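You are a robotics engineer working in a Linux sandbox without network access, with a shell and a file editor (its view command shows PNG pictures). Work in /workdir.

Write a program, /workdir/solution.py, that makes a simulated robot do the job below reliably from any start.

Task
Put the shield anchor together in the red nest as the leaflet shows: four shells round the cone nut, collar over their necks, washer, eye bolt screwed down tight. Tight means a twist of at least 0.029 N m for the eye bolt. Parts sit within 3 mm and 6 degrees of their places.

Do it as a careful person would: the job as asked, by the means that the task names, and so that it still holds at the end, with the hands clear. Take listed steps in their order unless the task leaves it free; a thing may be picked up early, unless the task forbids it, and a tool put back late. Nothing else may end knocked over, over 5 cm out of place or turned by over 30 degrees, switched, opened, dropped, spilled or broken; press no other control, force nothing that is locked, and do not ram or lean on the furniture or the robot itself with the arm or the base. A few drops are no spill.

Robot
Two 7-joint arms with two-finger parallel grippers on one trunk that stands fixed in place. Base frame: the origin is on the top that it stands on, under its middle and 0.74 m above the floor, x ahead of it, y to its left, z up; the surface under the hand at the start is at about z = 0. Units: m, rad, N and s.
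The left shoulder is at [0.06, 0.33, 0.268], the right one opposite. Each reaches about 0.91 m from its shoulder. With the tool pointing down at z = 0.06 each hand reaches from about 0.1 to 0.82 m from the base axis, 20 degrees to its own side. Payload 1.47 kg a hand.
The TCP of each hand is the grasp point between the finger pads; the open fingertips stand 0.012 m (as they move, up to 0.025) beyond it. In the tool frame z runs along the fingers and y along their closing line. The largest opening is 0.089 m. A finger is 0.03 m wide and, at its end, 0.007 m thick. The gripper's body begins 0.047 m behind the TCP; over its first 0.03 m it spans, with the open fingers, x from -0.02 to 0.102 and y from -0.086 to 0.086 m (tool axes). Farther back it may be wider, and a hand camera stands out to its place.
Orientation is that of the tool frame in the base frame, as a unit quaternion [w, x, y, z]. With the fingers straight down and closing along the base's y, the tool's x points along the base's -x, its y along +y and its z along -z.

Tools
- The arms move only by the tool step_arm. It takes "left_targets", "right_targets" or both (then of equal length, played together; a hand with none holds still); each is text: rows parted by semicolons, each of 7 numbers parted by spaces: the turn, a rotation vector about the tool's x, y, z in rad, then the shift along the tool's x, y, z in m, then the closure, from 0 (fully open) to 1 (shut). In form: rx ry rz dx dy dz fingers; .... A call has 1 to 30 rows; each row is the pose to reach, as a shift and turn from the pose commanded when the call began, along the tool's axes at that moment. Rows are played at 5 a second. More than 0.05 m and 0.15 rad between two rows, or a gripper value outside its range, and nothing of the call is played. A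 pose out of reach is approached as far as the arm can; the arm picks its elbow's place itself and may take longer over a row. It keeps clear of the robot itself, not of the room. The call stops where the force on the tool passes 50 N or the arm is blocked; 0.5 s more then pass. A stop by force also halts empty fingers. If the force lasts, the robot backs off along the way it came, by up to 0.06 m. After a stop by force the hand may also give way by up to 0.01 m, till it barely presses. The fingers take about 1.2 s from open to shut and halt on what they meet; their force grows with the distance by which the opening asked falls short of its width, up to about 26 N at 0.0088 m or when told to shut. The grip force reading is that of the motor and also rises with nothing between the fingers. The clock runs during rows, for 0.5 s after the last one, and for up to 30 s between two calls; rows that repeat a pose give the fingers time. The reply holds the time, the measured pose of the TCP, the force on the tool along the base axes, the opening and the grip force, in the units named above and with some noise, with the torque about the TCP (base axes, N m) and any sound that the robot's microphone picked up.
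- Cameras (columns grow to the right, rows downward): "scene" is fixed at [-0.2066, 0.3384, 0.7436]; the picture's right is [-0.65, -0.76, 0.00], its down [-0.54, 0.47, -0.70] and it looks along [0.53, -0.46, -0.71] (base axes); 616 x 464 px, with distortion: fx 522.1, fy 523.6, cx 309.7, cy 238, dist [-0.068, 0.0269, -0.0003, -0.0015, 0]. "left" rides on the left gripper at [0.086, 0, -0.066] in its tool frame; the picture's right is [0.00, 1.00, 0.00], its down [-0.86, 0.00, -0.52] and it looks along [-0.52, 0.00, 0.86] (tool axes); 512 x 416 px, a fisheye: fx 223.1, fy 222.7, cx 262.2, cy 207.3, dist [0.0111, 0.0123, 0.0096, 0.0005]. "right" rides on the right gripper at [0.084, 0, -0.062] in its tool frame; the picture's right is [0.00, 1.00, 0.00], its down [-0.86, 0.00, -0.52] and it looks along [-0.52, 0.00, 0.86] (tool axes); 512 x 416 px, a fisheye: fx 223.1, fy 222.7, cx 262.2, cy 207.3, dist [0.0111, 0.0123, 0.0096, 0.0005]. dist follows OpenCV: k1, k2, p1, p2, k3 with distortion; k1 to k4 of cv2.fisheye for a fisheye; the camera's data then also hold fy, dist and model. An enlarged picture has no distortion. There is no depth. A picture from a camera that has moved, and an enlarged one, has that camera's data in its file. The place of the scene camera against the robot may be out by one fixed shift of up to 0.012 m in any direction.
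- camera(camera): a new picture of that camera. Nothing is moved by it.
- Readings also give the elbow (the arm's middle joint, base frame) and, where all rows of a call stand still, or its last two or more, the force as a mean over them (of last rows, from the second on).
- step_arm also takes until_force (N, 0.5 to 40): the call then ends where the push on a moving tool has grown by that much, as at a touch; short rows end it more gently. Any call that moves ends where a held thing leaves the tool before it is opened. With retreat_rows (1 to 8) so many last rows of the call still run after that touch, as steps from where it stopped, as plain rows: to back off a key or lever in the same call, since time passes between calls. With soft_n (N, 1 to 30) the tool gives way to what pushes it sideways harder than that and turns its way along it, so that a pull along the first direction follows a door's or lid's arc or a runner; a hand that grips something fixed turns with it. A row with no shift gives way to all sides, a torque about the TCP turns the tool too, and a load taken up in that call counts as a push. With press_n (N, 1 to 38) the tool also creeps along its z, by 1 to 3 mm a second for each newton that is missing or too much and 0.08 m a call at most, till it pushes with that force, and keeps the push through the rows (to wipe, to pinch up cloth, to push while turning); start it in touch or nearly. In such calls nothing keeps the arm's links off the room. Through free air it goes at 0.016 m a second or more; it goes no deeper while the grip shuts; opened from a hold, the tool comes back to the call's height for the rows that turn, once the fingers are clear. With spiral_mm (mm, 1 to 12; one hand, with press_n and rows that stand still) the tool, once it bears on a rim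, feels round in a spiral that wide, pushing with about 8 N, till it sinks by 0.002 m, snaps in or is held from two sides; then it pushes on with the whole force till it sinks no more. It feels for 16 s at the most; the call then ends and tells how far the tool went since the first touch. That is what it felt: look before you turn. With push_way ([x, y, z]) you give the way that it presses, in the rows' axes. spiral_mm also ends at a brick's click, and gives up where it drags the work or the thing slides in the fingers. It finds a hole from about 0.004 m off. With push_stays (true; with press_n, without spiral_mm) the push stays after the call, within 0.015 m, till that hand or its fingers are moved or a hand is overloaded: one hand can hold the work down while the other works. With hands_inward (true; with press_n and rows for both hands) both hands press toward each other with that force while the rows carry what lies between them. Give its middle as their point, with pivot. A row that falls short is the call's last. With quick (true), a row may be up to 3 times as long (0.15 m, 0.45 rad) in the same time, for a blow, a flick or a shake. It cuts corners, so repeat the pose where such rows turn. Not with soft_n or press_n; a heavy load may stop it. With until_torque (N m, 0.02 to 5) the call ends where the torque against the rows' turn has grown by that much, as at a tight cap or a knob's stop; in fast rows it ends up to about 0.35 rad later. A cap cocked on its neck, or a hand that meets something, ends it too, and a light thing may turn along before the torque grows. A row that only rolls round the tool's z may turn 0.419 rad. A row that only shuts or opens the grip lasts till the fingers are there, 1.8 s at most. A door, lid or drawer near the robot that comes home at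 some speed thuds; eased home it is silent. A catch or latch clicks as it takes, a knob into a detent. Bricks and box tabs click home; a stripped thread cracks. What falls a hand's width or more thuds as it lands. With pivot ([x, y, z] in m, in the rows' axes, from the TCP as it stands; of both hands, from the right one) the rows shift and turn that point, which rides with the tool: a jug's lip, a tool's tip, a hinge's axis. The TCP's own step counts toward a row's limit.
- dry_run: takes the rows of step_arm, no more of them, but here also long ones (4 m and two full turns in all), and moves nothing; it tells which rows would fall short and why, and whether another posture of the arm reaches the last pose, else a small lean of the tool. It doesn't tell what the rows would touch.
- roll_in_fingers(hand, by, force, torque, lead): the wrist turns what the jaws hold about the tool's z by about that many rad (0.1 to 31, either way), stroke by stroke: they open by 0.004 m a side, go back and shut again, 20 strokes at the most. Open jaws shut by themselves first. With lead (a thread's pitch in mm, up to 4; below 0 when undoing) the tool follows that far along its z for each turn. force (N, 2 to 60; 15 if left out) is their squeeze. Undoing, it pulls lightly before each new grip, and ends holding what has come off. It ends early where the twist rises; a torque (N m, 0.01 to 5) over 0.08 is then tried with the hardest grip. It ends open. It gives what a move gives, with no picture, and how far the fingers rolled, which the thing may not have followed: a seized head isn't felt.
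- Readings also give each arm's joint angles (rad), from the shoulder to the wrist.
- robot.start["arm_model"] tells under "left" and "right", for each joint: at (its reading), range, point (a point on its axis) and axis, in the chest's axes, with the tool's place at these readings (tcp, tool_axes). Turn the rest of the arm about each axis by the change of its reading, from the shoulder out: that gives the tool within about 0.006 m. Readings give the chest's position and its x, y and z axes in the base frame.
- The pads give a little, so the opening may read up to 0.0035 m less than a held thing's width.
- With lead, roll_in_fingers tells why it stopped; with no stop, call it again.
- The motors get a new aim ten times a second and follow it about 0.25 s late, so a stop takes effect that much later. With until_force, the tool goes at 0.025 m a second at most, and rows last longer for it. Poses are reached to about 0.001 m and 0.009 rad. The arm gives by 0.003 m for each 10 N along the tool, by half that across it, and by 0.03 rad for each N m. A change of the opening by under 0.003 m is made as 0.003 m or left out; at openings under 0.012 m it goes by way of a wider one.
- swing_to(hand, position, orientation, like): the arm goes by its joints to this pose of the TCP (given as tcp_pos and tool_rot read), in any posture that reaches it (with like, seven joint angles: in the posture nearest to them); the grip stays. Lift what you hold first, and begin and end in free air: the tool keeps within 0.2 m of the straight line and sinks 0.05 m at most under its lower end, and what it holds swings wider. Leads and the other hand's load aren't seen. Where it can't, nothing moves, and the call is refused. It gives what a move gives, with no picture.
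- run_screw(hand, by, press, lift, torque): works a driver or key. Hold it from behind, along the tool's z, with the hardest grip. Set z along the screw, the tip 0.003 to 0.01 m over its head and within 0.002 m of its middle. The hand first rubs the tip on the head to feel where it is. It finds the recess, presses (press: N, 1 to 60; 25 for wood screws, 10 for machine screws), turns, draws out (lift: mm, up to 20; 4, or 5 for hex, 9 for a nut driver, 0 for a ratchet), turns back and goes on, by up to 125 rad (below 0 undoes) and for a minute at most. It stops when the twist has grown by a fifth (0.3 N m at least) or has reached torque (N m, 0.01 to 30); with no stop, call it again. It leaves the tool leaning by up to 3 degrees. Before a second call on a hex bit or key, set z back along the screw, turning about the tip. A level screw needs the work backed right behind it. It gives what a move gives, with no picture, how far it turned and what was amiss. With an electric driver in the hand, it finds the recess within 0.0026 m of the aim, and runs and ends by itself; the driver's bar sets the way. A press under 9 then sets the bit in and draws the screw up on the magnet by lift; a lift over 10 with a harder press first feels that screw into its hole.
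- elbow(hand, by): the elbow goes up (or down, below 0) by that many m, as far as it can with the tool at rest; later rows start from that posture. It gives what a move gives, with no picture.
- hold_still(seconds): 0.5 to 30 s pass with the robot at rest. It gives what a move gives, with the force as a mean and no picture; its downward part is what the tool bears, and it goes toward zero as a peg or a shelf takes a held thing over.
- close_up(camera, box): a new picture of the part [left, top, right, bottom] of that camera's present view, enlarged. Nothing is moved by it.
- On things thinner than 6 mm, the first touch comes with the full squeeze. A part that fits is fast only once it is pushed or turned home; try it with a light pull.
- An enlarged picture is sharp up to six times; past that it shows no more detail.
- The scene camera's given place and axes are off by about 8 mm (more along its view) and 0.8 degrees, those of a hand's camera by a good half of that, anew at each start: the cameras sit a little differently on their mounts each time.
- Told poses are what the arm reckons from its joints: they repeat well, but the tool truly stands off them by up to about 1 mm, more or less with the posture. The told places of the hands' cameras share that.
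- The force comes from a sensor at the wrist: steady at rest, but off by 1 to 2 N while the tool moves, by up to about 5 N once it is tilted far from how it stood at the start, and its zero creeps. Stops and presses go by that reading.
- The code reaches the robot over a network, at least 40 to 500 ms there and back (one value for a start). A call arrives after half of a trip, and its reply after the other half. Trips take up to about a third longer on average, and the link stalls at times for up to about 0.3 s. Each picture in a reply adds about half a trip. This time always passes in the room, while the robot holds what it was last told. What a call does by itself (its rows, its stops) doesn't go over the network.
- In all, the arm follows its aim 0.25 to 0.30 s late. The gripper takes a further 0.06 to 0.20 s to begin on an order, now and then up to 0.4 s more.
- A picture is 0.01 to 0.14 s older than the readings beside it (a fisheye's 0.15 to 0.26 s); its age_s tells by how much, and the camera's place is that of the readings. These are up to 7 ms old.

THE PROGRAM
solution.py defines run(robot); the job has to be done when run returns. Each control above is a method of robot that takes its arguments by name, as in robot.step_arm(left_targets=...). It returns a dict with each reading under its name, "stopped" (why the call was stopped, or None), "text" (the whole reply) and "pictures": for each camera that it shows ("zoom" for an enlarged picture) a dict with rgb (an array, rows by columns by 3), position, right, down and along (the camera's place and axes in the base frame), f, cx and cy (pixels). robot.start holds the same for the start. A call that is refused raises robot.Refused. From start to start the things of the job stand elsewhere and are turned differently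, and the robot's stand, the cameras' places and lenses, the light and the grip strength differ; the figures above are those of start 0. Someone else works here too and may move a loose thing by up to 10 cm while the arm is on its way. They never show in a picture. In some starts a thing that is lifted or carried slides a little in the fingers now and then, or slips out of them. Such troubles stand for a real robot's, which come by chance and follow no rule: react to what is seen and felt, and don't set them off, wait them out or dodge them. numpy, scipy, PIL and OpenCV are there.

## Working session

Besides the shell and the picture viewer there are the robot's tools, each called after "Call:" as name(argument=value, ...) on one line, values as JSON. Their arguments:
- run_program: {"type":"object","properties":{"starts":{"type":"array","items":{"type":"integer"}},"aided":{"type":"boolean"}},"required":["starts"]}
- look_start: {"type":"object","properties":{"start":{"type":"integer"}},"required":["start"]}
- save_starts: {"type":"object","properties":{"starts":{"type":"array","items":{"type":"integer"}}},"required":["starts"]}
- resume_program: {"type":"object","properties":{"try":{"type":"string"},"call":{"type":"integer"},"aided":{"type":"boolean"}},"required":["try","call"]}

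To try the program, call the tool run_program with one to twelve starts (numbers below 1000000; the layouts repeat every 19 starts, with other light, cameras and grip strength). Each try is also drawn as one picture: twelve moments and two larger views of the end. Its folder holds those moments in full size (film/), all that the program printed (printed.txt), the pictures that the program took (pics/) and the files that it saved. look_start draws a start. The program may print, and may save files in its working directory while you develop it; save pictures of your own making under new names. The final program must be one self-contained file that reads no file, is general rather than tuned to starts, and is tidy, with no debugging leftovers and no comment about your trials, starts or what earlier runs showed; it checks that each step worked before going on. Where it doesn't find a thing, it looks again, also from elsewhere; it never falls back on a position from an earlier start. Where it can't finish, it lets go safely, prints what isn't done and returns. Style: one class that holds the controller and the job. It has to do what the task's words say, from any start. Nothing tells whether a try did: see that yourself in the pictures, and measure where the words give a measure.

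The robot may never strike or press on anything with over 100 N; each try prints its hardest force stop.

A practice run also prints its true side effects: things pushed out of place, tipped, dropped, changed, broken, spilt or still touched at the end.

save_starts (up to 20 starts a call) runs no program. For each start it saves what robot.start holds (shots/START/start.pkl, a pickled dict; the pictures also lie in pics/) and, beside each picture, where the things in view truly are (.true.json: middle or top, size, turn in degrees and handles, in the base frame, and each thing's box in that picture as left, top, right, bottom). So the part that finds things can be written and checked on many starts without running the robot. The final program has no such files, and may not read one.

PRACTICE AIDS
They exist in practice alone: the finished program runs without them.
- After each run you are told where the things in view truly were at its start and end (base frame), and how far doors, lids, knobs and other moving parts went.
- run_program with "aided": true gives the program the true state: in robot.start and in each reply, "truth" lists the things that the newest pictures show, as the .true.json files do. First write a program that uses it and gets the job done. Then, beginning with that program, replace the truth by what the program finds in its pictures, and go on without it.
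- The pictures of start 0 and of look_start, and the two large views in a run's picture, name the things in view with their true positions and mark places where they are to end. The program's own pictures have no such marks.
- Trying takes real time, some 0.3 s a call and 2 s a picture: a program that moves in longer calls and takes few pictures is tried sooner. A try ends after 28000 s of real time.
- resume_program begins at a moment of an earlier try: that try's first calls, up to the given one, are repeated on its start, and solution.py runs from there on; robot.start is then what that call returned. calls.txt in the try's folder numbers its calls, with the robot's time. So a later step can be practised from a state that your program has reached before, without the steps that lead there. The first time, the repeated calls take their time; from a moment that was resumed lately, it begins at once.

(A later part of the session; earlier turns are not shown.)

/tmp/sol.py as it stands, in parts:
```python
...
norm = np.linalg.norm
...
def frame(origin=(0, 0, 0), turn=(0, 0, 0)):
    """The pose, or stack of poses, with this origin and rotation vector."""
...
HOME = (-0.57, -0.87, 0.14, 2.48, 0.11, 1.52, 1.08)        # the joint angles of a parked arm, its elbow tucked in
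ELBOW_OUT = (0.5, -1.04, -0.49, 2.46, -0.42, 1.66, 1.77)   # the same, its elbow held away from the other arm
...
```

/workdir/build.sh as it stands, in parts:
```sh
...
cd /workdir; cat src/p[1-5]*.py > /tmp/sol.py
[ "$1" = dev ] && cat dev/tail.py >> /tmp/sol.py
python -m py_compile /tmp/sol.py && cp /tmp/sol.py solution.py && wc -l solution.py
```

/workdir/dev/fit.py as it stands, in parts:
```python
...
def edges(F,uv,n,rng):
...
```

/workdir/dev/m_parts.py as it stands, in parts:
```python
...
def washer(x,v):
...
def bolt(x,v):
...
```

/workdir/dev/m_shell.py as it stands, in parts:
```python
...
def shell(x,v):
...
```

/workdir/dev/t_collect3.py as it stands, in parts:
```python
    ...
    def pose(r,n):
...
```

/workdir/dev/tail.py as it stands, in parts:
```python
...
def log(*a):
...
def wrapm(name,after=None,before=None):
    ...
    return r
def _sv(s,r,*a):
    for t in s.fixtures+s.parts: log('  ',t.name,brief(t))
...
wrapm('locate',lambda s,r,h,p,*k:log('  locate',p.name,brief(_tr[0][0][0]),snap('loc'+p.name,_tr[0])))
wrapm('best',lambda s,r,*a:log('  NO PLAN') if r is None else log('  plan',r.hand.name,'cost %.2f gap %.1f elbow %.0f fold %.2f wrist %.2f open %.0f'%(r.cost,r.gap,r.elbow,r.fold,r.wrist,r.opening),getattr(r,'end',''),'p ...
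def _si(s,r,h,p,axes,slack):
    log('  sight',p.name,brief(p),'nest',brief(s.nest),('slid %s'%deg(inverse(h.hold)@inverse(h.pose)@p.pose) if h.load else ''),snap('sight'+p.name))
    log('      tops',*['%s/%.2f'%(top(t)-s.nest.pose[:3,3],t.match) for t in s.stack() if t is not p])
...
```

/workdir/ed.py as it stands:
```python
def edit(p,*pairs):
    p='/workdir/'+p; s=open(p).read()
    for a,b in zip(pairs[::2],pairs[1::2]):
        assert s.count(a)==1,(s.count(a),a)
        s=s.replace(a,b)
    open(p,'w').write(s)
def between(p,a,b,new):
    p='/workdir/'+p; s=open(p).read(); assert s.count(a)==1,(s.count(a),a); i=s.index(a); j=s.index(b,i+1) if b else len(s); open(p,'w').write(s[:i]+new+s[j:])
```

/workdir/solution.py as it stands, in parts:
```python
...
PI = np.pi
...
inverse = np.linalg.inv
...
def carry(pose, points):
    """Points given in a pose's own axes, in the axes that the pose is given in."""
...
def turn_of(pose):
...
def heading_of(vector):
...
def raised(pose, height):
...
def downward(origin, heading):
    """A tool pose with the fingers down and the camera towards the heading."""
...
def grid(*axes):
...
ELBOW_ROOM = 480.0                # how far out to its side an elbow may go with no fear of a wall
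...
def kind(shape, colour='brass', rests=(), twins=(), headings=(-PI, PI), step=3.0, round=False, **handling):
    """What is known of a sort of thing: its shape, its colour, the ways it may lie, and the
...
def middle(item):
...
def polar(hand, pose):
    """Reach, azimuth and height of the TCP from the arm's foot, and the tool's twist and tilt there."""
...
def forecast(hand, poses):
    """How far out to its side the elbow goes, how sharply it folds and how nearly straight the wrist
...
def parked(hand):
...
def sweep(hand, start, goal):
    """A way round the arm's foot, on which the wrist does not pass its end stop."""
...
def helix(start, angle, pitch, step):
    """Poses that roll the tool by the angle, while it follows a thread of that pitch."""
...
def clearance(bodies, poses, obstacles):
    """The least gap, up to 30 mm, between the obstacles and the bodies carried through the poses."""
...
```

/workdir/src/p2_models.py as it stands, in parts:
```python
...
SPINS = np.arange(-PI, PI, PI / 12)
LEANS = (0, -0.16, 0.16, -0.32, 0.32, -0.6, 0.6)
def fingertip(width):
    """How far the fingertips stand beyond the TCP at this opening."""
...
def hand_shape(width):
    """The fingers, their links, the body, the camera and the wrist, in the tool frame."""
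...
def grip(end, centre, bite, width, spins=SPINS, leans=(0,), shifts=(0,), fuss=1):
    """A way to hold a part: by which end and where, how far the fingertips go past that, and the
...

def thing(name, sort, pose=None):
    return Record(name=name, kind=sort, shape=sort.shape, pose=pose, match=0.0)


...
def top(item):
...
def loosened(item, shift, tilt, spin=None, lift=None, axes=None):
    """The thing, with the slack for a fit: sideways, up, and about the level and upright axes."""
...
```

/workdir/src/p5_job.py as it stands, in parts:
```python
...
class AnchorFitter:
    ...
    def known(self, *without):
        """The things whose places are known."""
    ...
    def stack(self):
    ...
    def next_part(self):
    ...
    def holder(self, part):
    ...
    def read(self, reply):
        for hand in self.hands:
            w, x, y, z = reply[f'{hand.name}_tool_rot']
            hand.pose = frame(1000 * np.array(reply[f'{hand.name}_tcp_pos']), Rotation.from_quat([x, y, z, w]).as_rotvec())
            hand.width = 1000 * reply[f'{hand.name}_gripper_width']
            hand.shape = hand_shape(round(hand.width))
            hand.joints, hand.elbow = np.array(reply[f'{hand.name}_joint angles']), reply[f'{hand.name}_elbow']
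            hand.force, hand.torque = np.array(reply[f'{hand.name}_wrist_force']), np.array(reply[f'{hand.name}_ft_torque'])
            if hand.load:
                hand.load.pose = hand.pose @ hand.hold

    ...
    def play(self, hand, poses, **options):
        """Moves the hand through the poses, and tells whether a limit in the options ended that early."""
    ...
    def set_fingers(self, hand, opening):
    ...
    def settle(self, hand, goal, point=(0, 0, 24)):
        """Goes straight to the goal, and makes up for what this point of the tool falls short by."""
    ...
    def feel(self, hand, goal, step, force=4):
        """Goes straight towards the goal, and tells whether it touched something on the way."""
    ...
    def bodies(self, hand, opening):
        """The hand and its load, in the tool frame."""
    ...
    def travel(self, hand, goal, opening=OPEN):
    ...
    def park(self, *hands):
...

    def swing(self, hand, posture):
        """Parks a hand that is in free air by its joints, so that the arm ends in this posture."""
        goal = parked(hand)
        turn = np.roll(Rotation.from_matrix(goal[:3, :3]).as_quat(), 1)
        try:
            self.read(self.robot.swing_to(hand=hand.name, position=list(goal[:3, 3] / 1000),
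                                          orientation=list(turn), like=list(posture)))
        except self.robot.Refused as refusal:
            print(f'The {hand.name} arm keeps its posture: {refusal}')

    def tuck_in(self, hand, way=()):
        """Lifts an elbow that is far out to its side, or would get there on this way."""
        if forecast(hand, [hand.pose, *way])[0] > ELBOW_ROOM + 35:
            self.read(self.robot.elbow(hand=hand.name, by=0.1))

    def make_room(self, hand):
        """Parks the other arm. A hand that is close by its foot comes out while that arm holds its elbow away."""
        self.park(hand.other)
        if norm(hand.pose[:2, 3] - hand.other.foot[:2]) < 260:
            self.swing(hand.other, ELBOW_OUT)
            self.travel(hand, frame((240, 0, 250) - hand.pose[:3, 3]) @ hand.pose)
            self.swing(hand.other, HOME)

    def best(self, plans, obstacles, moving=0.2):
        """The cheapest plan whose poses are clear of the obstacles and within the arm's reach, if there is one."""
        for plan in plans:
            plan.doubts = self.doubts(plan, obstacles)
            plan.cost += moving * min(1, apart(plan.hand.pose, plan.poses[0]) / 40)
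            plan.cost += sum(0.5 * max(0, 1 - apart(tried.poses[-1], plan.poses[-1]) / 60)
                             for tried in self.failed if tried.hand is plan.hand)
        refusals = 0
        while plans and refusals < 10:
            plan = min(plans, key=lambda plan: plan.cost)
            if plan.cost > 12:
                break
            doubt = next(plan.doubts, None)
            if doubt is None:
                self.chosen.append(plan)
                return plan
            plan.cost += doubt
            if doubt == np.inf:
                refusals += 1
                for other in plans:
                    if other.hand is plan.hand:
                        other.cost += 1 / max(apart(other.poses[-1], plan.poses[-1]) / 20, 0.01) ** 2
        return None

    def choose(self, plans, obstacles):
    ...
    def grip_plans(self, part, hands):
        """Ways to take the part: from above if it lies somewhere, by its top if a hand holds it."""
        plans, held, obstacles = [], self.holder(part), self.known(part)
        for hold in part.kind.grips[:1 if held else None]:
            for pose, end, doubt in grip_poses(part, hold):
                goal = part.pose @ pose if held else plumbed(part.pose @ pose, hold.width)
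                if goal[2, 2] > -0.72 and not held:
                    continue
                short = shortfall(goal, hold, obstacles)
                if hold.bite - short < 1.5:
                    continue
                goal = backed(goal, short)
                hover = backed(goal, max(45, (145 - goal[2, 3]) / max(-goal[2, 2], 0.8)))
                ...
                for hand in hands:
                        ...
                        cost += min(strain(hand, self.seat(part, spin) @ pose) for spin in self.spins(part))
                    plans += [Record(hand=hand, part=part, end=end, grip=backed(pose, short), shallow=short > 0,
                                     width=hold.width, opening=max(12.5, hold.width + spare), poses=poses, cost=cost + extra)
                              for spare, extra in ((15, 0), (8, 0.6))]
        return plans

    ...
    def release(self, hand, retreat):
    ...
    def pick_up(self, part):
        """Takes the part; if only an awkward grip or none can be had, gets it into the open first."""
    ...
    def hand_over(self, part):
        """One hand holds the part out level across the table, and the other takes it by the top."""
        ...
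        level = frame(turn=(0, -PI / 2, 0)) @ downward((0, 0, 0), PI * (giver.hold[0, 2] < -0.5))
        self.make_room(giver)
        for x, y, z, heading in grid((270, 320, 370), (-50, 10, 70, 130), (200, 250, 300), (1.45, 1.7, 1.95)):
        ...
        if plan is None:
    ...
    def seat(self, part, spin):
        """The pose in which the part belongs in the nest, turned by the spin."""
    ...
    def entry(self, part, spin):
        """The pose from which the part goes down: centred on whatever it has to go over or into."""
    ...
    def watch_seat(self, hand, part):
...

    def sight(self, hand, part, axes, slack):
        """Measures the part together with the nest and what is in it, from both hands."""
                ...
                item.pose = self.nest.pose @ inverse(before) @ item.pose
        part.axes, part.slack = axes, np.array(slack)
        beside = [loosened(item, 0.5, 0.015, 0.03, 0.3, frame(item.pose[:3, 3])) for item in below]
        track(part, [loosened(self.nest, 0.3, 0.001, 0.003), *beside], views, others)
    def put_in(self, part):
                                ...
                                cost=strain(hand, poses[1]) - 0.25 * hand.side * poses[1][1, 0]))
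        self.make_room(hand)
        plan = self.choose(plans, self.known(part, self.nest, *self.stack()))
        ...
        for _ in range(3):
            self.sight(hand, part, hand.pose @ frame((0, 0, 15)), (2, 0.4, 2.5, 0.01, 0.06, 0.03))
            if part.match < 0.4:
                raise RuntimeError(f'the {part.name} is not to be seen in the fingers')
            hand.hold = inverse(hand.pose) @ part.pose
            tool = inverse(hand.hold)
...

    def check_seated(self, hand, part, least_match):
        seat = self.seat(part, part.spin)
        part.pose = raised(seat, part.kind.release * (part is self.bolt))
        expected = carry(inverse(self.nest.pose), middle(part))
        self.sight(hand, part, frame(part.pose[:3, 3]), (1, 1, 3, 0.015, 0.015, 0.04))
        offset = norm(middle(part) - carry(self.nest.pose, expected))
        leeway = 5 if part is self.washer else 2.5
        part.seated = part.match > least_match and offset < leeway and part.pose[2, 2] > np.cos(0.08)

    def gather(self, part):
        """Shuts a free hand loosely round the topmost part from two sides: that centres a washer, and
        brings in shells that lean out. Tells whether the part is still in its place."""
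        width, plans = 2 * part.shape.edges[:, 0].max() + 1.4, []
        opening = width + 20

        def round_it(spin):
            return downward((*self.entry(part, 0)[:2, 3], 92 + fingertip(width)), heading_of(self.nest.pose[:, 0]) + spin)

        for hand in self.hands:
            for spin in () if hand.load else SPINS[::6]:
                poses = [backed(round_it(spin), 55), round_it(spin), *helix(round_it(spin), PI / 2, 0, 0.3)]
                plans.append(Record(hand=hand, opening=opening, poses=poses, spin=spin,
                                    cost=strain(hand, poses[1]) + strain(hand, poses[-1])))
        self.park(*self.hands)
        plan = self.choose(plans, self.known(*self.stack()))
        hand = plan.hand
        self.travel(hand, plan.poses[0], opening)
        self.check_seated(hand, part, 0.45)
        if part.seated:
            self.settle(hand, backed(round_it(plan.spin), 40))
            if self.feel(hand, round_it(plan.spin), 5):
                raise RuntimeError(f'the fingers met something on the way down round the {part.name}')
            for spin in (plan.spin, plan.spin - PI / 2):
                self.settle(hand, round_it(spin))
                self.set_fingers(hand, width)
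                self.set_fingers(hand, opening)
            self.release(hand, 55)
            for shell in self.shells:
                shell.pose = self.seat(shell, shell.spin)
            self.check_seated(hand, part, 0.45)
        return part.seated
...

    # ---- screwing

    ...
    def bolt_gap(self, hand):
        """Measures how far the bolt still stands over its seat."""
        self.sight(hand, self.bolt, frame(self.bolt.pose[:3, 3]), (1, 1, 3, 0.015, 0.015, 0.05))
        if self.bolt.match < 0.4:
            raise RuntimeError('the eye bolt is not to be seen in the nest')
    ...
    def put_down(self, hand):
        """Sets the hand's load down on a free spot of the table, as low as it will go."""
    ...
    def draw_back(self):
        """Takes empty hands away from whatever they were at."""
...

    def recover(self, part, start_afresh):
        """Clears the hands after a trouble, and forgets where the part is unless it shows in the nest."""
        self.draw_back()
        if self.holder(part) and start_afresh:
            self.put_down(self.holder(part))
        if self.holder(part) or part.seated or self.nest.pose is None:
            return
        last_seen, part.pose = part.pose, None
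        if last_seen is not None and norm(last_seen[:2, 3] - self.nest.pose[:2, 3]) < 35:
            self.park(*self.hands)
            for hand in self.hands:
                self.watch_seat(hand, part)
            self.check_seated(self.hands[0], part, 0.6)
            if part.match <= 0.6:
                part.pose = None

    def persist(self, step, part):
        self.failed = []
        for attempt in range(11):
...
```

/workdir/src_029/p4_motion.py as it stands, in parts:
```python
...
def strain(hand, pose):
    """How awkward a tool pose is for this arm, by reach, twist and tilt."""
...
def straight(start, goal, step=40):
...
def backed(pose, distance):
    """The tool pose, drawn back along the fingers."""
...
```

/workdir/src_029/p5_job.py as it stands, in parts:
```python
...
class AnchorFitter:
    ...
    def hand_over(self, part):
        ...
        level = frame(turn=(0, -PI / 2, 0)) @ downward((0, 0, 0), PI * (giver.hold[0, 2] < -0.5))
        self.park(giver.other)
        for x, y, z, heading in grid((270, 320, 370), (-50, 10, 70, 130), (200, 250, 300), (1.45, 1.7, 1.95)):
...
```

View /workdir/v/a.png

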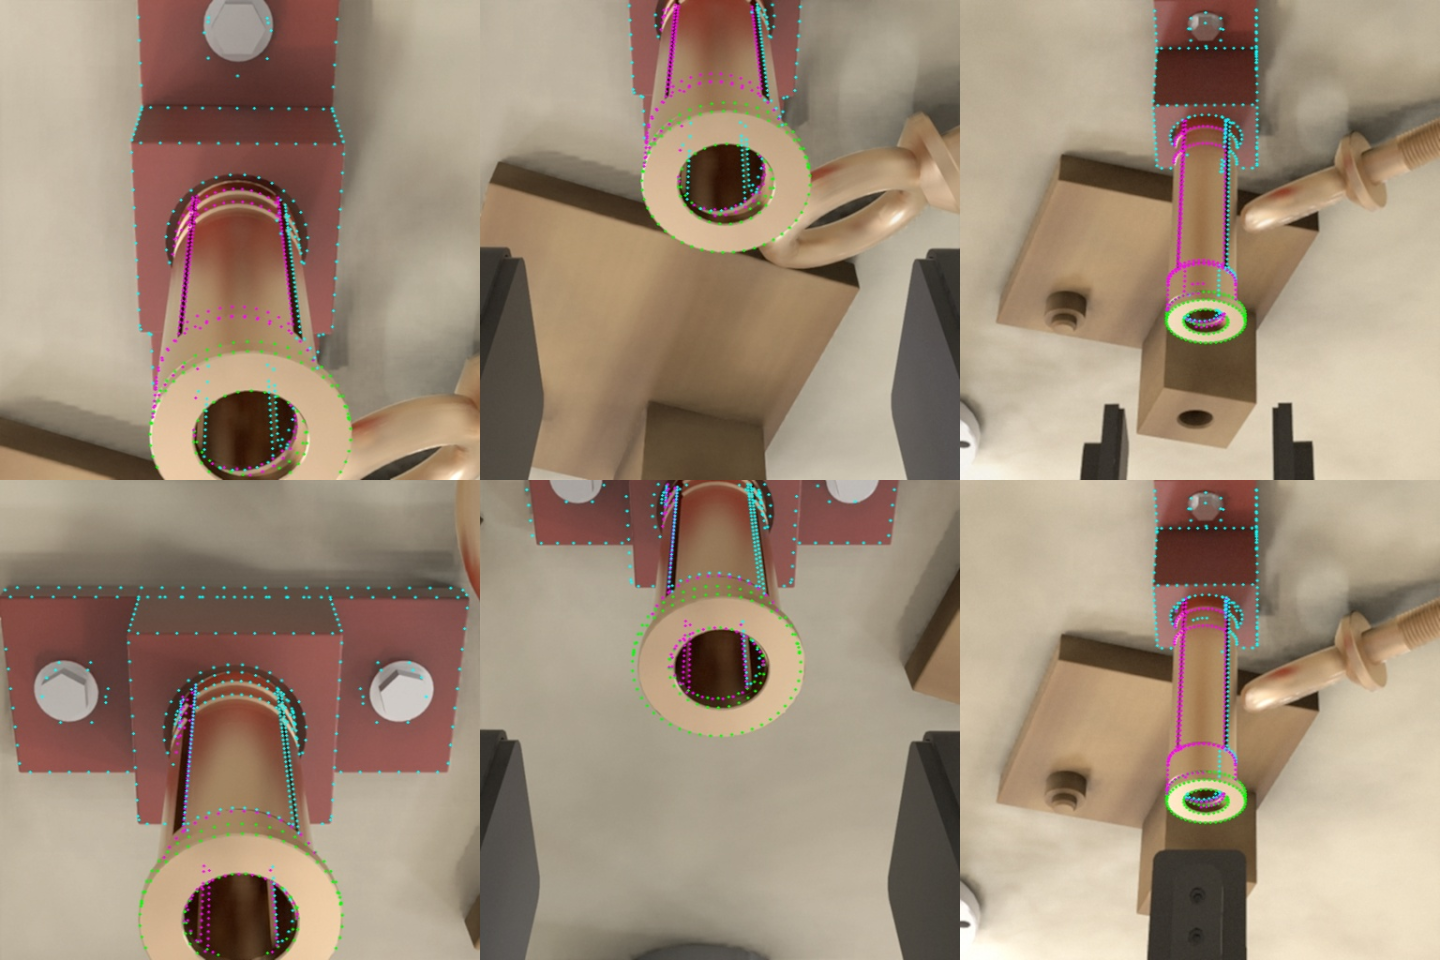

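```bash
cd /workdir; python - <<'EOF'
from ed import *
J='src/p5_job.py'
between(J,"    def make_room(self","    def best(self","""    def come_out(self, hand):
        \"\"\"Brings a hand that is close by the other arm's foot into the open, while that arm holds its elbow away.\"\"\"
        if norm(hand.pose[:2, 3] - hand.other.foot[:2]) < 270:
            self.park(hand.other)
            self.swing(hand.other, ELBOW_OUT)
            self.travel(hand, frame((250, 0, 250) - hand.pose[:3, 3]) @ hand.pose)
            self.swing(hand.other, HOME)

""")
edit(J,"self.make_room(giver)","self.park(giver.other)")
s=open(J).read().replace("self.make_room(hand)","self.park(hand.other)"); open(J,'w').write(s)
between(J,"    def recover(self","    def persist(self","""    def recover(self, part, start_afresh):
        \"\"\"Clears the hands after a trouble, and forgets where the part is unless it is held or shows in the nest.\"\"\"
        self.draw_back()
        if self.holder(part):
            self.come_out(self.holder(part))
            if start_afresh:
                self.put_down(self.holder(part))
        elif not part.seated and part.pose is not None:
            last_seen, part.pose = part.pose, None
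            if norm(last_seen[:2, 3] - self.nest.pose[:2, 3]) < 35:
                self.park(*self.hands)
                for hand in self.hands:
                    self.watch_seat(hand, part)
                self.check_seated(self.hands[0], part, 0.6)
                if part.match <= 0.6:
                    part.pose = None

""")
EOF
./build.sh final; awk 'length>120{print FILENAME":"FNR": "$0}' src/*.py
```

```text
1785 solution.py
src/p2_models.py:105:                     *[grip('side', (9.4, 0, 40), 6, width, spin + np.add.outer((0, PI), (-0.4, -0.2, 0, 0.2, 0.4)).ravel(),
src/p3_vision.py:385:     poses = frame(places, random.uniform(-PI, PI, (count, 1)) * (0, 0, 1)) @ frame(turn=tilts) @ random.choice(sort.rests, count)
src/p4_motion.py:77:         return (frame(hand.foot, np.c_[zero, zero, azimuth]) @ frame(np.c_[reach, zero, height], np.c_[sideways, inward, zero])
src/p5_job.py:52:             hand.pose = frame(1000 * np.array(reply[f'{hand.name}_tcp_pos']), Rotation.from_quat([x, y, z, w]).as_rotvec())
src/p5_job.py:56:             hand.force, hand.torque = np.array(reply[f'{hand.name}_wrist_force']), np.array(reply[f'{hand.name}_ft_torque'])
src/p5_job.py:258:                          axes=frame((0, 0, -10), turn_of(hand.told_mount)), slack=np.array([3.5, 3.5, 7, 0.008, 0.008, 0.008]))
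src/p5_job.py:375:         found = loosened(Record(**vars(part)), slack, slack / (50 if giver else 150), slack / 60, slack if giver else 0.05)
src/p5_job.py:413:                                      width=hold.width, opening=max(12.5, hold.width + spare), poses=poses, cost=cost + extra)
src/p5_job.py:465:         self.play(hand, straight(hand.pose, backed(hand.pose, 12), 6) + straight(backed(hand.pose, 12), backed(hand.pose, retreat), 25))
src/p5_job.py:475:                 plans += [Record(hand=hand, opening=0, poses=[backed(pose, 120), backed(pose, 50), *shifts @ pose], shift=shifts[-1],
src/p5_job.py:476:                                  cost=strain(hand, pose) + tilt ** 2 + (25 - gaps[1:].mean()) / 5) for hand in self.hands]
src/p5_job.py:535:             return [spin for spin in SPINS[::6] if not any(shell.seated and shell.spin == spin for shell in self.shells)]
src/p5_job.py:541:         under = self.shells if part is self.collar else [self.collar] if part is self.washer else [self.washer] * (part is self.bolt)
src/p5_job.py:601:             self.play(hand, straight(hand.pose, entry @ tool, 8) + straight(entry @ tool, raised(entry @ aside, 18) @ tool, 8))
src/p5_job.py:625:             return downward((*self.entry(part, 0)[:2, 3], 92 + fingertip(width)), heading_of(self.nest.pose[:, 0]) + spin)
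```

```bash
cd /workdir; python - <<'EOF'
from ed import *
J='src/p5_job.py'
edit('src/p2_models.py',"""                    *[grip('side', (9.4, 0, 40), 6, width, spin + np.add.outer((0, PI), (-0.4, -0.2, 0, 0.2, 0.4)).ravel(),
                           LEANS, (0, -16, -32, 20, 42)) for spin, width in ((0, 17.3), (PI / 2, 6.6))]])""",
"""                    *[grip('side', (9.4, 0, 40), 6, width, grid((spin, spin + PI), (-0.4, -0.2, 0, 0.2, 0.4)).sum(1),
                           LEANS, (0, -16, -32, 20, 42)) for spin, width in ((0, 17.3), (PI / 2, 6.6))]])""")
edit('src/p3_vision.py',"""    poses = frame(places, random.uniform(-PI, PI, (count, 1)) * (0, 0, 1)) @ frame(turn=tilts) @ random.choice(sort.rests, count)
""","""    headings = random.uniform(-PI, PI, (count, 1)) * (0, 0, 1)
    poses = frame(places, headings) @ frame(turn=tilts) @ random.choice(sort.rests, count)
""")
edit('src/p4_motion.py',"""        return (frame(hand.foot, np.c_[zero, zero, azimuth]) @ frame(np.c_[reach, zero, height], np.c_[sideways, inward, zero])
""","""        return (frame(hand.foot, np.c_[zero, zero, azimuth])
                @ frame(np.c_[reach, zero, height], np.c_[sideways, inward, zero])
""")
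edit(J,"""            w, x, y, z = reply[f'{hand.name}_tool_rot']
            hand.pose = frame(1000 * np.array(reply[f'{hand.name}_tcp_pos']), Rotation.from_quat([x, y, z, w]).as_rotvec())
            hand.width = 1000 * reply[f'{hand.name}_gripper_width']
            hand.shape = hand_shape(round(hand.width))
            hand.joints, hand.elbow = np.array(reply[f'{hand.name}_joint angles']), reply[f'{hand.name}_elbow']
            hand.force, hand.torque = np.array(reply[f'{hand.name}_wrist_force']), np.array(reply[f'{hand.name}_ft_torque'])
""","""            place, turn, width, hand.joints, hand.torque = (
                np.array(reply[f'{hand.name}_{reading}'])
                for reading in ('tcp_pos', 'tool_rot', 'gripper_width', 'joint angles', 'ft_torque'))
            hand.pose = frame(1000 * place, Rotation.from_quat(np.roll(turn, -1)).as_rotvec())
            hand.width = 1000 * float(width)
            hand.shape = hand_shape(round(hand.width))
""",
"""                         axes=frame((0, 0, -10), turn_of(hand.told_mount)), slack=np.array([3.5, 3.5, 7, 0.008, 0.008, 0.008]))
""","""                         axes=frame((0, 0, -10), turn_of(hand.told_mount)),
                         slack=np.array([3.5, 3.5, 7, 0.008, 0.008, 0.008]))
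""",
"""        found = loosened(Record(**vars(part)), slack, slack / (50 if giver else 150), slack / 60, slack if giver else 0.05)
""","""        tilt, lift = (slack / 50, slack) if giver else (slack / 150, 0.05)
        found = loosened(Record(**vars(part)), slack, tilt, slack / 60, lift)
""",
"""                    plans += [Record(hand=hand, part=part, end=end, grip=backed(pose, short), shallow=short > 0,
                                     width=hold.width, opening=max(12.5, hold.width + spare), poses=poses, cost=cost + extra)
                              for spare, extra in ((15, 0), (8, 0.6))]
""","""                    plans += [Record(hand=hand, part=part, end=end, grip=backed(pose, short), shallow=short > 0,
                                     width=hold.width, opening=max(12.5, hold.width + spare), poses=poses,
                                     cost=cost + extra) for spare, extra in ((15, 0), (8, 0.6))]
""",
"""        self.play(hand, straight(hand.pose, backed(hand.pose, 12), 6) + straight(backed(hand.pose, 12), backed(hand.pose, retreat), 25))
""","""        clear = backed(hand.pose, 12)
        self.play(hand, straight(hand.pose, clear, 6) + straight(clear, backed(hand.pose, retreat), 25))
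""",
"""                plans += [Record(hand=hand, opening=0, poses=[backed(pose, 120), backed(pose, 50), *shifts @ pose], shift=shifts[-1],
                                 cost=strain(hand, pose) + tilt ** 2 + (25 - gaps[1:].mean()) / 5) for hand in self.hands]
""","""                poses = [backed(pose, 120), backed(pose, 50), *shifts @ pose]
                cost = tilt ** 2 + (25 - gaps[1:].mean()) / 5
                plans += [Record(hand=hand, opening=0, poses=poses, shift=shifts[-1], cost=cost + strain(hand, pose))
                          for hand in self.hands]
""",
"""            return [spin for spin in SPINS[::6] if not any(shell.seated and shell.spin == spin for shell in self.shells)]
""","""            taken = [shell.spin for shell in self.shells if shell.seated]
            return [spin for spin in SPINS[::6] if spin not in taken]
""",
"""        under = self.shells if part is self.collar else [self.collar] if part is self.washer else [self.washer] * (part is self.bolt)
        if under:
            pose[:2, 3] = np.mean([top(item)[:2] for item in under], 0)
""","""        for upper, under in ((self.collar, self.shells), (self.washer, [self.collar]), (self.bolt, [self.washer])):
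            if part is upper:
                pose[:2, 3] = np.mean([top(item)[:2] for item in under], 0)
""",
"""            self.play(hand, straight(hand.pose, entry @ tool, 8) + straight(entry @ tool, raised(entry @ aside, 18) @ tool, 8))
""","""            way_back = straight(entry @ tool, raised(entry @ aside, 18) @ tool, 8)
            self.play(hand, straight(hand.pose, entry @ tool, 8) + way_back)
""",
"""            return downward((*self.entry(part, 0)[:2, 3], 92 + fingertip(width)), heading_of(self.nest.pose[:, 0]) + spin)
""","""            entry = self.entry(part, spin)
            return downward((*entry[:2, 3], 92 + fingertip(width)), heading_of(entry[:, 0]))
""")
edit('src/p2_models.py',"""def thing(name, sort""","""def thing(name, sort""")
# dev logging needs force and elbow
edit('dev/tail.py',"def _sv(s,r,*a):","""def _rd(s,r,reply):
    for h in s.hands: h.force=np.array(reply[h.name+'_wrist_force']); h.elbow=reply[h.name+'_elbow']
wrapm('read',_rd)
def _sv(s,r,*a):""")
EOF
grep -n "\.force\|\.elbow\|\.gap\|\.fold\|\.wrist\|\.seen" src/*.py; ./build.sh final; python dev/lint.py solution.py | grep -v "unused local"; awk 'length>120{print FILENAME":"FNR": "$0}' src/*.py
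```

```text
src/p3_vision.py:101:        thing.match = thing.seen = 0
src/p3_vision.py:136:            thing.seen = np.sum(owner == i)
src/p3_vision.py:137:            thing.match = found[owner == i].sum() / max(thing.seen, 1)
src/p5_job.py:167:            self.read(self.robot.elbow(hand=hand.name, by=0.1))
src/p5_job.py:210:        plan.gap = clearance(self.bodies(hand, plan.opening), plan.poses, obstacles)
src/p5_job.py:211:        yield 5 / max(plan.gap + 0.3, 0.01) - 0.15
src/p5_job.py:212:        plan.elbow, plan.fold, plan.wrist = forecast(hand, sweep(hand, hand.pose, plan.poses[0]) + plan.poses)
src/p5_job.py:213:        excess = (plan.elbow - ELBOW_ROOM) / 13, (plan.fold - 3) / 0.1, (0.5 - plan.wrist) / 0.2
1795 solution.py
unused globals {'run'}
unused methods {'run', '__init__'}
long lines 0 max 120
```

```bash
cd /workdir; python - <<'EOF'
from ed import *
J='src/p5_job.py'
between(J,"    def swing(self","    def come_out(self","""    def swing(self, hand, posture):
        \"\"\"Parks a hand that is in free air by its joints, so that the arm ends in this posture.\"\"\"
        goal = parked(hand)
        turn = np.roll(Rotation.from_matrix(goal[:3, :3]).as_quat(), 1)
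        self.change_posture(hand, self.robot.swing_to,
                            position=list(goal[:3, 3] / 1000), orientation=list(turn), like=list(posture))

    def tuck_in(self, hand, way=()):
        \"\"\"Lifts an elbow that is far out to its side, or would get there on this way.\"\"\"
        if forecast(hand, [hand.pose, *way])[0] > ELBOW_ROOM + 35:
            self.change_posture(hand, self.robot.elbow, by=0.1)

    def change_posture(self, hand, control, **arguments):
        try:
            self.read(control(hand=hand.name, **arguments))
        except self.robot.Refused as refusal:
            print(f'The {hand.name} arm keeps its posture: {refusal}')

""")
edit(J,"""        plan.gap = clearance(self.bodies(hand, plan.opening), plan.poses, obstacles)
        yield 5 / max(plan.gap + 0.3, 0.01) - 0.15
        plan.elbow, plan.fold, plan.wrist = forecast(hand, sweep(hand, hand.pose, plan.poses[0]) + plan.poses)
        excess = (plan.elbow - ELBOW_ROOM) / 13, (plan.fold - 3) / 0.1, (0.5 - plan.wrist) / 0.2
""","""        gap = clearance(self.bodies(hand, plan.opening), plan.poses, obstacles)
        yield 5 / max(gap + 0.3, 0.01) - 0.15
        elbow, fold, wrist = forecast(hand, sweep(hand, hand.pose, plan.poses[0]) + plan.poses)
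        excess = (elbow - ELBOW_ROOM) / 13, (fold - 3) / 0.1, (0.5 - wrist) / 0.2
""",
"    def sight(self, hand, part, axes, slack):","    def sight(self, hand, part):",
"""        part.axes, part.slack = axes, np.array(slack)
""","""        if hand.load is part:
            part.axes, part.slack = hand.pose @ frame((0, 0, 15)), np.array([2, 0.4, 2.5, 0.01, 0.06, 0.03])
        else:
            loosened(part, 1, 0.015, 0.045, 3, frame(part.pose[:3, 3]))
""",
"""            self.sight(hand, part, hand.pose @ frame((0, 0, 15)), (2, 0.4, 2.5, 0.01, 0.06, 0.03))
            if part.match < 0.4:
                raise RuntimeError(f'the {part.name} is not to be seen in the fingers')
""","""            self.sight(hand, part)
            if part.match < 0.4:
                raise RuntimeError(f'the {part.name} is not to be seen in the fingers')
            if part is self.bolt and self.washer.match < 0.45:
                self.washer.seated = False
                raise RuntimeError('the washer is no longer in its place')
""",
"        self.sight(hand, self.bolt, frame(self.bolt.pose[:3, 3]), (1, 1, 3, 0.015, 0.015, 0.05))\n","        self.sight(hand, self.bolt)\n")
between(J,"    def check_seated(self","    # ---- screwing","""    def check_seated(self, hand, part, least_match):
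        part.pose = raised(self.seat(part, part.spin), part.kind.release * (part is self.bolt))
        expected = carry(inverse(self.nest.pose), middle(part))
        self.sight(hand, part)
        offset = norm(middle(part) - carry(self.nest.pose, expected))
        leeway = 5 if part is self.washer else 2.5
        part.seated = part.match > least_match and offset < leeway and part.pose[2, 2] > np.cos(0.08)

    def gather(self, part):
        \"\"\"Shuts a free hand loosely round the topmost part from two sides: that centres a washer, and
        brings in shells that lean out.\"\"\"
        width, plans = 2 * part.shape.edges[:, 0].max() + 1.4, []
        opening = width + 20

        def round_it(spin):
            entry = self.entry(part, spin)
            return downward((*entry[:2, 3], 92 + fingertip(width)), heading_of(entry[:, 0]))

        for hand in self.hands:
            for spin in () if hand.load else SPINS[::6]:
                poses = [backed(round_it(spin), 55), round_it(spin), *helix(round_it(spin), PI / 2, 0, 0.3)]
                plans.append(Record(hand=hand, opening=opening, poses=poses, spin=spin,
                                    cost=strain(hand, poses[1]) + strain(hand, poses[-1])))
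        self.park(*self.hands)
        plan = self.choose(plans, self.known(*self.stack()))
        hand = plan.hand
        self.travel(hand, plan.poses[0], opening)
        self.sight(hand, part)
        self.settle(hand, backed(round_it(plan.spin), 40))
        if self.feel(hand, round_it(plan.spin), 5):
            raise RuntimeError(f'the fingers met something on the way down round the {part.name}')
        for spin in (plan.spin, plan.spin - PI / 2):
            self.settle(hand, round_it(spin))
            self.set_fingers(hand, width)
            self.set_fingers(hand, opening)
        self.release(hand, 55)
        for shell in self.shells:
            shell.pose = self.seat(shell, shell.spin)
        self.sight(hand, part)

    def install(self, part):
        if part is self.next_part():
            for hand in self.hands:
                if hand.load and hand.load is not part:
                    self.put_down(hand)
            if not self.holder(part):
                self.pick_up(part)
            elif part is self.collar:
                self.gather(self.shells[-1])
            if self.holder(part).end != 'top':
                self.hand_over(part)
            self.put_in(part)
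        if part is self.shells[-1] or part is self.washer:
            self.gather(part)

""")
edit('src/p3_vision.py',"        thing.match = thing.seen = 0\n","        thing.match = 0\n",
"""            thing.seen = np.sum(owner == i)
            thing.match = found[owner == i].sum() / max(thing.seen, 1)
""","""            thing.match = found[owner == i].sum() / max(np.sum(owner == i), 1)
""")
T='dev/tail.py'
between(T,"wrapm('best'","def _si(","""def _best(s,r,plans,obstacles,*a):
    if r is None: return log('  NO PLAN')
    h=r.hand; log('  plan',h.name,'cost %.2f gap %.1f elbow %.0f fold %.2f wrist %.2f open %.0f'%(r.cost,clearance(s.bodies(h,r.opening),r.poses,obstacles),*forecast(h,sweep(h,h.pose,r.poses[0])+r.poses),r.opening),getattr(r,'end',''),'polar',polar(h,r.poses[-1])*(1,57.3,1,57.3,57.3,57.3))
wrapm('best',_best)
""")
edit(T,"def _si(s,r,h,p,axes,slack):","def _si(s,r,h,p):")
EOF
cp dev/hooks_plain.py dev/hooks.py; ./build.sh final; python dev/lint.py solution.py | grep -v "unused local"; ./build.sh dev; sed -n '/def put_in/,/def check_seated/p;/def recover/,$p' src/p5_job.py
```

```text
1803 solution.py
unused globals {'run'}
unused methods {'run', '__init__'}
long lines 0 max 120
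1917 solution.py
    def put_in(self, part):
        hand, sort = self.holder(part), part.kind
        aside = frame((14 * (sort is SHELL), 0, 0))
        plans = []
        for spin in self.spins(part):
            poses = [raised(self.entry(part, spin) @ aside, 18), raised(self.seat(part, spin), sort.release)]
            poses = [pose @ inverse(hand.hold) for pose in poses]
            plans.append(Record(hand=hand, opening=0, poses=poses, spin=spin,
                                cost=strain(hand, poses[1]) - 0.25 * hand.side * poses[1][1, 0]))
        self.park(hand.other)
        plan = self.choose(plans, self.known(part, self.nest, *self.stack()))
        part.spin = plan.spin
        self.travel(hand, plan.poses[0])
        self.watch_seat(hand.other, part)
        for _ in range(3):
            self.sight(hand, part)
            if part.match < 0.4:
                raise RuntimeError(f'the {part.name} is not to be seen in the fingers')
            if part is self.bolt and self.washer.match < 0.45:
                self.washer.seated = False
                raise RuntimeError('the washer is no longer in its place')
            hand.hold = inverse(hand.pose) @ part.pose
            tool = inverse(hand.hold)
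            entry, foot = self.entry(part, plan.spin), carry(hand.hold, (0, 0, sort.shape.low[2]))
            self.settle(hand, entry @ aside @ tool, foot)
            if sort is SHELL:
                self.feel(hand, entry @ tool, 1.5, 3)
                self.settle(hand, entry @ tool, foot)
            home = raised(self.seat(part, plan.spin), sort.release - 2 * (sort is not SHELL))
            if part is self.washer:
                home[:2, 3] = entry[:2, 3]
            self.feel(hand, home @ tool, 2, 8)
            if part.pose[2, 3] - self.seat(part, 0)[2, 3] < sort.release + 2:
                break
            way_back = straight(entry @ tool, raised(entry @ aside, 18) @ tool, 8)
            self.play(hand, straight(hand.pose, entry @ tool, 8) + way_back)
        else:
            raise RuntimeError(f'the {part.name} does not go in')
        self.release(hand, 45)
        self.check_seated(hand, part, 0.4)
        if not part.seated:
            raise RuntimeError(f'the {part.name} does not sit right')

    def check_seated(self, hand, part, least_match):
    def recover(self, part, start_afresh):
        """Clears the hands after a trouble, and forgets where the part is unless it is held or shows in the nest."""
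        self.draw_back()
        if self.holder(part):
            self.come_out(self.holder(part))
            if start_afresh:
                self.put_down(self.holder(part))
        elif not part.seated and part.pose is not None:
            last_seen, part.pose = part.pose, None
            if norm(last_seen[:2, 3] - self.nest.pose[:2, 3]) < 35:
                self.park(*self.hands)
                for hand in self.hands:
                    self.watch_seat(hand, part)
                self.check_seated(self.hands[0], part, 0.6)
                if part.match <= 0.6:
                    part.pose = None

    def persist(self, step, part):
        self.failed = []
        for attempt in range(11):
            self.chosen = []
            try:
                if attempt:
                    self.recover(part, attempt % 3 == 0)
                return step(part)
            except (RuntimeError, self.robot.Refused) as trouble:
                print(f'Trying again, since {trouble}.')
                self.failed += self.chosen
        raise RuntimeError(f'the {part.name} gives trouble again and again')

    def clear_hands(self):
        self.draw_back()
        for hand in self.hands:
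            if hand.load:
                self.put_down(hand)
        self.park(*self.hands)

    def assemble(self):
        """Puts the parts in one after the other, and goes back to one that has come off again."""
        for part in 3 * self.parts:
            if part is self.next_part():
                self.persist(self.install, part)
        if self.next_part():
            raise RuntimeError(f'the {self.next_part().name} does not stay in its place')
        self.persist(self.screw_down, self.bolt)

    def run(self):
        try:
            for hand in self.hands:
                self.play(hand, straight(hand.pose, raised(hand.pose, max(0, 320 - hand.pose[2, 3]))))
            for hand in self.hands:
                self.swing(hand, HOME)
            self.assemble()
            print('The shield anchor is together and its eye bolt is tight.')
        except (RuntimeError, self.robot.Refused) as trouble:
            steps = [f'put in the {part.name}' for part in self.parts if not part.seated]
            print(f'Stopped, since {trouble}. Not done:', ', '.join([*steps, 'screw the eye bolt down tight']))
        try:
            self.clear_hands()
        except (RuntimeError, self.robot.Refused) as trouble:
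            print(f'The hands are not clear, since {trouble}.')


def run(robot):
    AnchorFitter(robot).run()
```

```bash
cd /workdir && ls && cat dev/hooks.py | head -50 && wc -l src/*.py solution.py && cat build.sh
```

```text
__pycache__
build.sh
cases
data
dev
ed.py
lg.py
mont.py
pics
runs
shots
solution.py
solution_028.py
src
src_025
src_026
src_028
src_029
st.py
start0
v
def main(robot):
    a=AnchorFitter(robot)
    def save(s,*k): pickle.dump({t.name:t.pose for t in a.fixtures+a.parts}|{h.name:h.mount for h in a.hands}|{h.name+'told':h.told_mount for h in a.hands}|{h.name+'lens':h.lens for h in a.hands},open('state%d.pkl'%_CALLS[0],'wb'))
    wrapm('persist',None,save); a.run()
   182 src/p1_geometry.py
   154 src/p2_models.py
   434 src/p3_vision.py
   153 src/p4_motion.py
   880 src/p5_job.py
  1917 solution.py
  3720 total
#!/bin/bash
# ./build.sh dev | final
cd /workdir; cat src/p[1-5]*.py > /tmp/sol.py
[ "$1" = dev ] && cat dev/tail.py >> /tmp/sol.py
python -m py_compile /tmp/sol.py && cp /tmp/sol.py solution.py && wc -l solution.py
```

```bash
cd /workdir && cat src/p4_motion.py
```

```text
# ------------------------------------------------------------------------------ motion

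def polar(hand, pose):
    """Reach, azimuth and height of the TCP from the arm's foot, and the tool's twist and tilt there."""
    offset = pose[:2, 3] - hand.foot[:2]
    local = frame(turn=(0, 0, -heading_of(offset))) @ pose
    axis = np.cross((0, 0, -1), local[:3, 2])
    tilt = unit(axis) * np.arctan2(norm(axis), -local[2, 2])
    twist = heading_of((frame(turn=-tilt) @ local)[:, 0])
    return np.array([norm(offset), heading_of(offset), pose[2, 3], twist, *tilt[:2]])


def stretch(hand, pose):
    """How far the wrist is from a comfortable reach; under 1 is easy."""
    return ((polar(hand, backed(pose, 200))[0] - 400) / 260) ** 4


def strain(hand, pose):
    """How awkward a tool pose is for this arm, by reach, twist and tilt."""
    twist, sideways, inward = polar(hand, pose)[3:]
    return stretch(hand, pose) + (twist / 2.2) ** 6 + sideways ** 2 + (2 if inward > 0 else 1) * inward ** 2


def arm_of(model, chest):
    """The arm's joints and its tool in the base frame, at the joint angles that the model names."""
    tool = frame(1000 * np.add(model['tcp'], chest))
    tool[:3, :3] = np.transpose(model['tool_axes'])
    return Record(angles=np.array(model['at']), points=1000 * np.add(model['point'], chest),
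                  axes=np.array(model['axis']), tool=tool)


def forecast(hand, poses):
    """How far out to its side the elbow goes, how sharply it folds and how nearly straight the wrist
    gets, as the arm follows the poses with the least turn of its joints."""
    arm, angles, elbow, fold, wrist = hand.arm, hand.joints, 0, 0, PI
    for pose in [*poses, poses[-1]]:
        turns = frame(arm.points, arm.axes * (angles - arm.angles)[:, None]) @ frame(-arm.points)
        links = np.array(list(accumulate(turns, np.matmul)))
        points = carry(links, arm.points[:, None])[:, 0]
        axes = np.einsum('nij,nj->ni', links[:, :3, :3], arm.axes)
        forearm = points[4] + axes[4] * np.dot(points[3] - points[4], axes[4])
        elbow = max(elbow, hand.side * points[3, 1], hand.side * forearm[1])
        tool = links[-1] @ arm.tool
        slopes = np.c_[np.cross(axes, tool[:3, 3] - points), axes].T
        wanted = np.r_[(pose - tool)[:3, 3], turn_of(pose @ inverse(tool))]
        angles = angles + np.clip(np.linalg.lstsq(slopes, wanted, rcond=None)[0], -0.4, 0.4)
        fold, wrist = max(fold, angles[3]), min(wrist, angles[5])
    return elbow, fold, wrist


def parked(hand):
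    return downward((280, 410 * hand.side, 310), hand.side * PI / 2)


def in_rows(path, step):
    """Poses along a path, a function of the share of the way, close enough to be rows of a call."""
    poses = path(np.linspace(0, 1, 21)[:, None])
    moves = inverse(poses[:-1]) @ poses[1:]
    count = int(20 * max(norm(moves[:, :3, 3], axis=1).max() / step, norm(turn_of(moves), axis=1).max() / 0.13)) + 1
    return list(path(np.arange(1, count + 1)[:, None] / count))


def straight(start, goal, step=40):
    move = inverse(start) @ goal
    return in_rows(lambda share: start @ frame(share * move[:3, 3], share * turn_of(move)), step)


def sweep(hand, start, goal):
    """A way round the arm's foot, on which the wrist does not pass its end stop."""
    first, last = polar(hand, start), polar(hand, goal)
    wrist = hand.side * hand.joints[6]
    first[3] = wrist + wrap(first[3] - wrist)

    def path(share):
        reach, azimuth, height, twist, sideways, inward = (first + share * (last - first)).T
        zero = 0 * reach
        return (frame(hand.foot, np.c_[zero, zero, azimuth])
                @ frame(np.c_[reach, zero, height], np.c_[sideways, inward, zero])
                @ frame(turn=np.c_[zero, zero, twist]) @ frame(turn=FLIPPED))
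    return in_rows(path, 42)


def helix(start, angle, pitch, step):
    """Poses that roll the tool by the angle, while it follows a thread of that pitch."""
    angles = np.linspace(0, angle, int(abs(angle) / step) + 2)[1:, None]
    return list(start @ frame(angles * (0, 0, pitch / (2 * PI)), angles * (0, 0, 1)))


def backed(pose, distance):
    """The tool pose, drawn back along the fingers."""
    return pose @ frame((0, 0, -distance))


def apart(first, second):
    """How far two poses lie apart, with a turn counted by what it moves 100 mm from the origin."""
    move = inverse(first) @ second
    return norm(move[:3, 3]) + 100 * norm(turn_of(move))


def surface(things):
    return np.vstack([carry(item.pose, item.shape.surface) for item in things])


def clearance(bodies, poses, obstacles):
    """The least gap, up to 30 mm, between the obstacles and the bodies carried through the poses."""
    poses = np.array(poses)
    return min(distance_to(obstacles, carry(poses, surface(bodies)), 30).min(),
               distance_to(bodies, carry(inverse(poses), surface(obstacles)), 30).min())


def grip_poses(part, hold):
    """Tool poses in the part's frame for that way to hold it, each with the end that it leaves
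    the hand with ('any' if no hand could take the top from it) and what speaks against it."""
    facing = {'top': (0, 0, 0), 'side': PI * unit(np.array([1, 0, 1])), 'bottom': FLIPPED}[hold.end]
    for spin, lean, shift in hold.ways:
        room = 40 * max(lean, 0) * (part.kind is BOLT)            # for a finger that leans towards the eye
        site = frame(hold.centre + (0, 0, shift - room), (0, 0, spin)) @ frame(turn=facing)
        tip = downward((0, 0, -hold.bite), 0) @ frame(turn=(0, lean, 0))
        pose = site @ tip @ frame((8 * np.sign(lean), 0, -fingertip(hold.width)))
        awkward = hold.end == 'side' and (shift > 0 or abs(lean) > 0.5)
        end = 'any' if awkward else hold.end
        doubt = (hold.fuss + (lean < -0.5)) * lean ** 2 + 0.05 * (lean != 0) + abs(shift) / 20 + 2.5 * awkward
        yield pose, end, doubt
        if hold.end == 'side':
            yield pose @ frame(turn=(0, 0, PI)), end, doubt + 1.2


def top_grips(part):
    """A few of the tool poses for taking the part by its top."""
    return [pose for pose, _, _ in grip_poses(part, part.kind.grips[0])][::1 + 12 * part.kind.round]


def passable(part, grip, width):
    """Whether a hand that holds the part so leaves the other room to take it by the top."""
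    giver = Record(shape=hand_shape(round(width)), pose=grip)
    taker = Record(shape=hand_shape(round(part.kind.grips[0].width + 15)), pose=frame())
    return any(clearance([taker], [backed(pose, 45), pose], [giver]) > 6 for pose in top_grips(part))


def plumbed(goal, width):
    """The tool pose, set upright about the fingertips if it is nearly so."""
    if goal[2, 2] > -np.cos(0.13):
        return goal
    return backed(downward(carry(goal, (0, 0, fingertip(width))), heading_of(goal[:, 0])), fingertip(width))


def shortfall(goal, hold, obstacles):
    """By how much the fingers have to stop short of the goal, to stay off what the part lies on."""
    lifts = np.arange(0, hold.bite, 0.5)
    tips = grid((-15, 0, 15), np.outer((-1, 1), hold.width / 2 + np.array([0, 5, 11])).ravel(), [fingertip(hold.width)])
    points = carry(goal, tips - lifts[:, None, None] * (0, 0, 1))
    gaps = np.minimum(distance_to(obstacles, points, 1), points[..., 2]).min(1)
    return min(lifts[gaps > 0.3], default=hold.bite)
```

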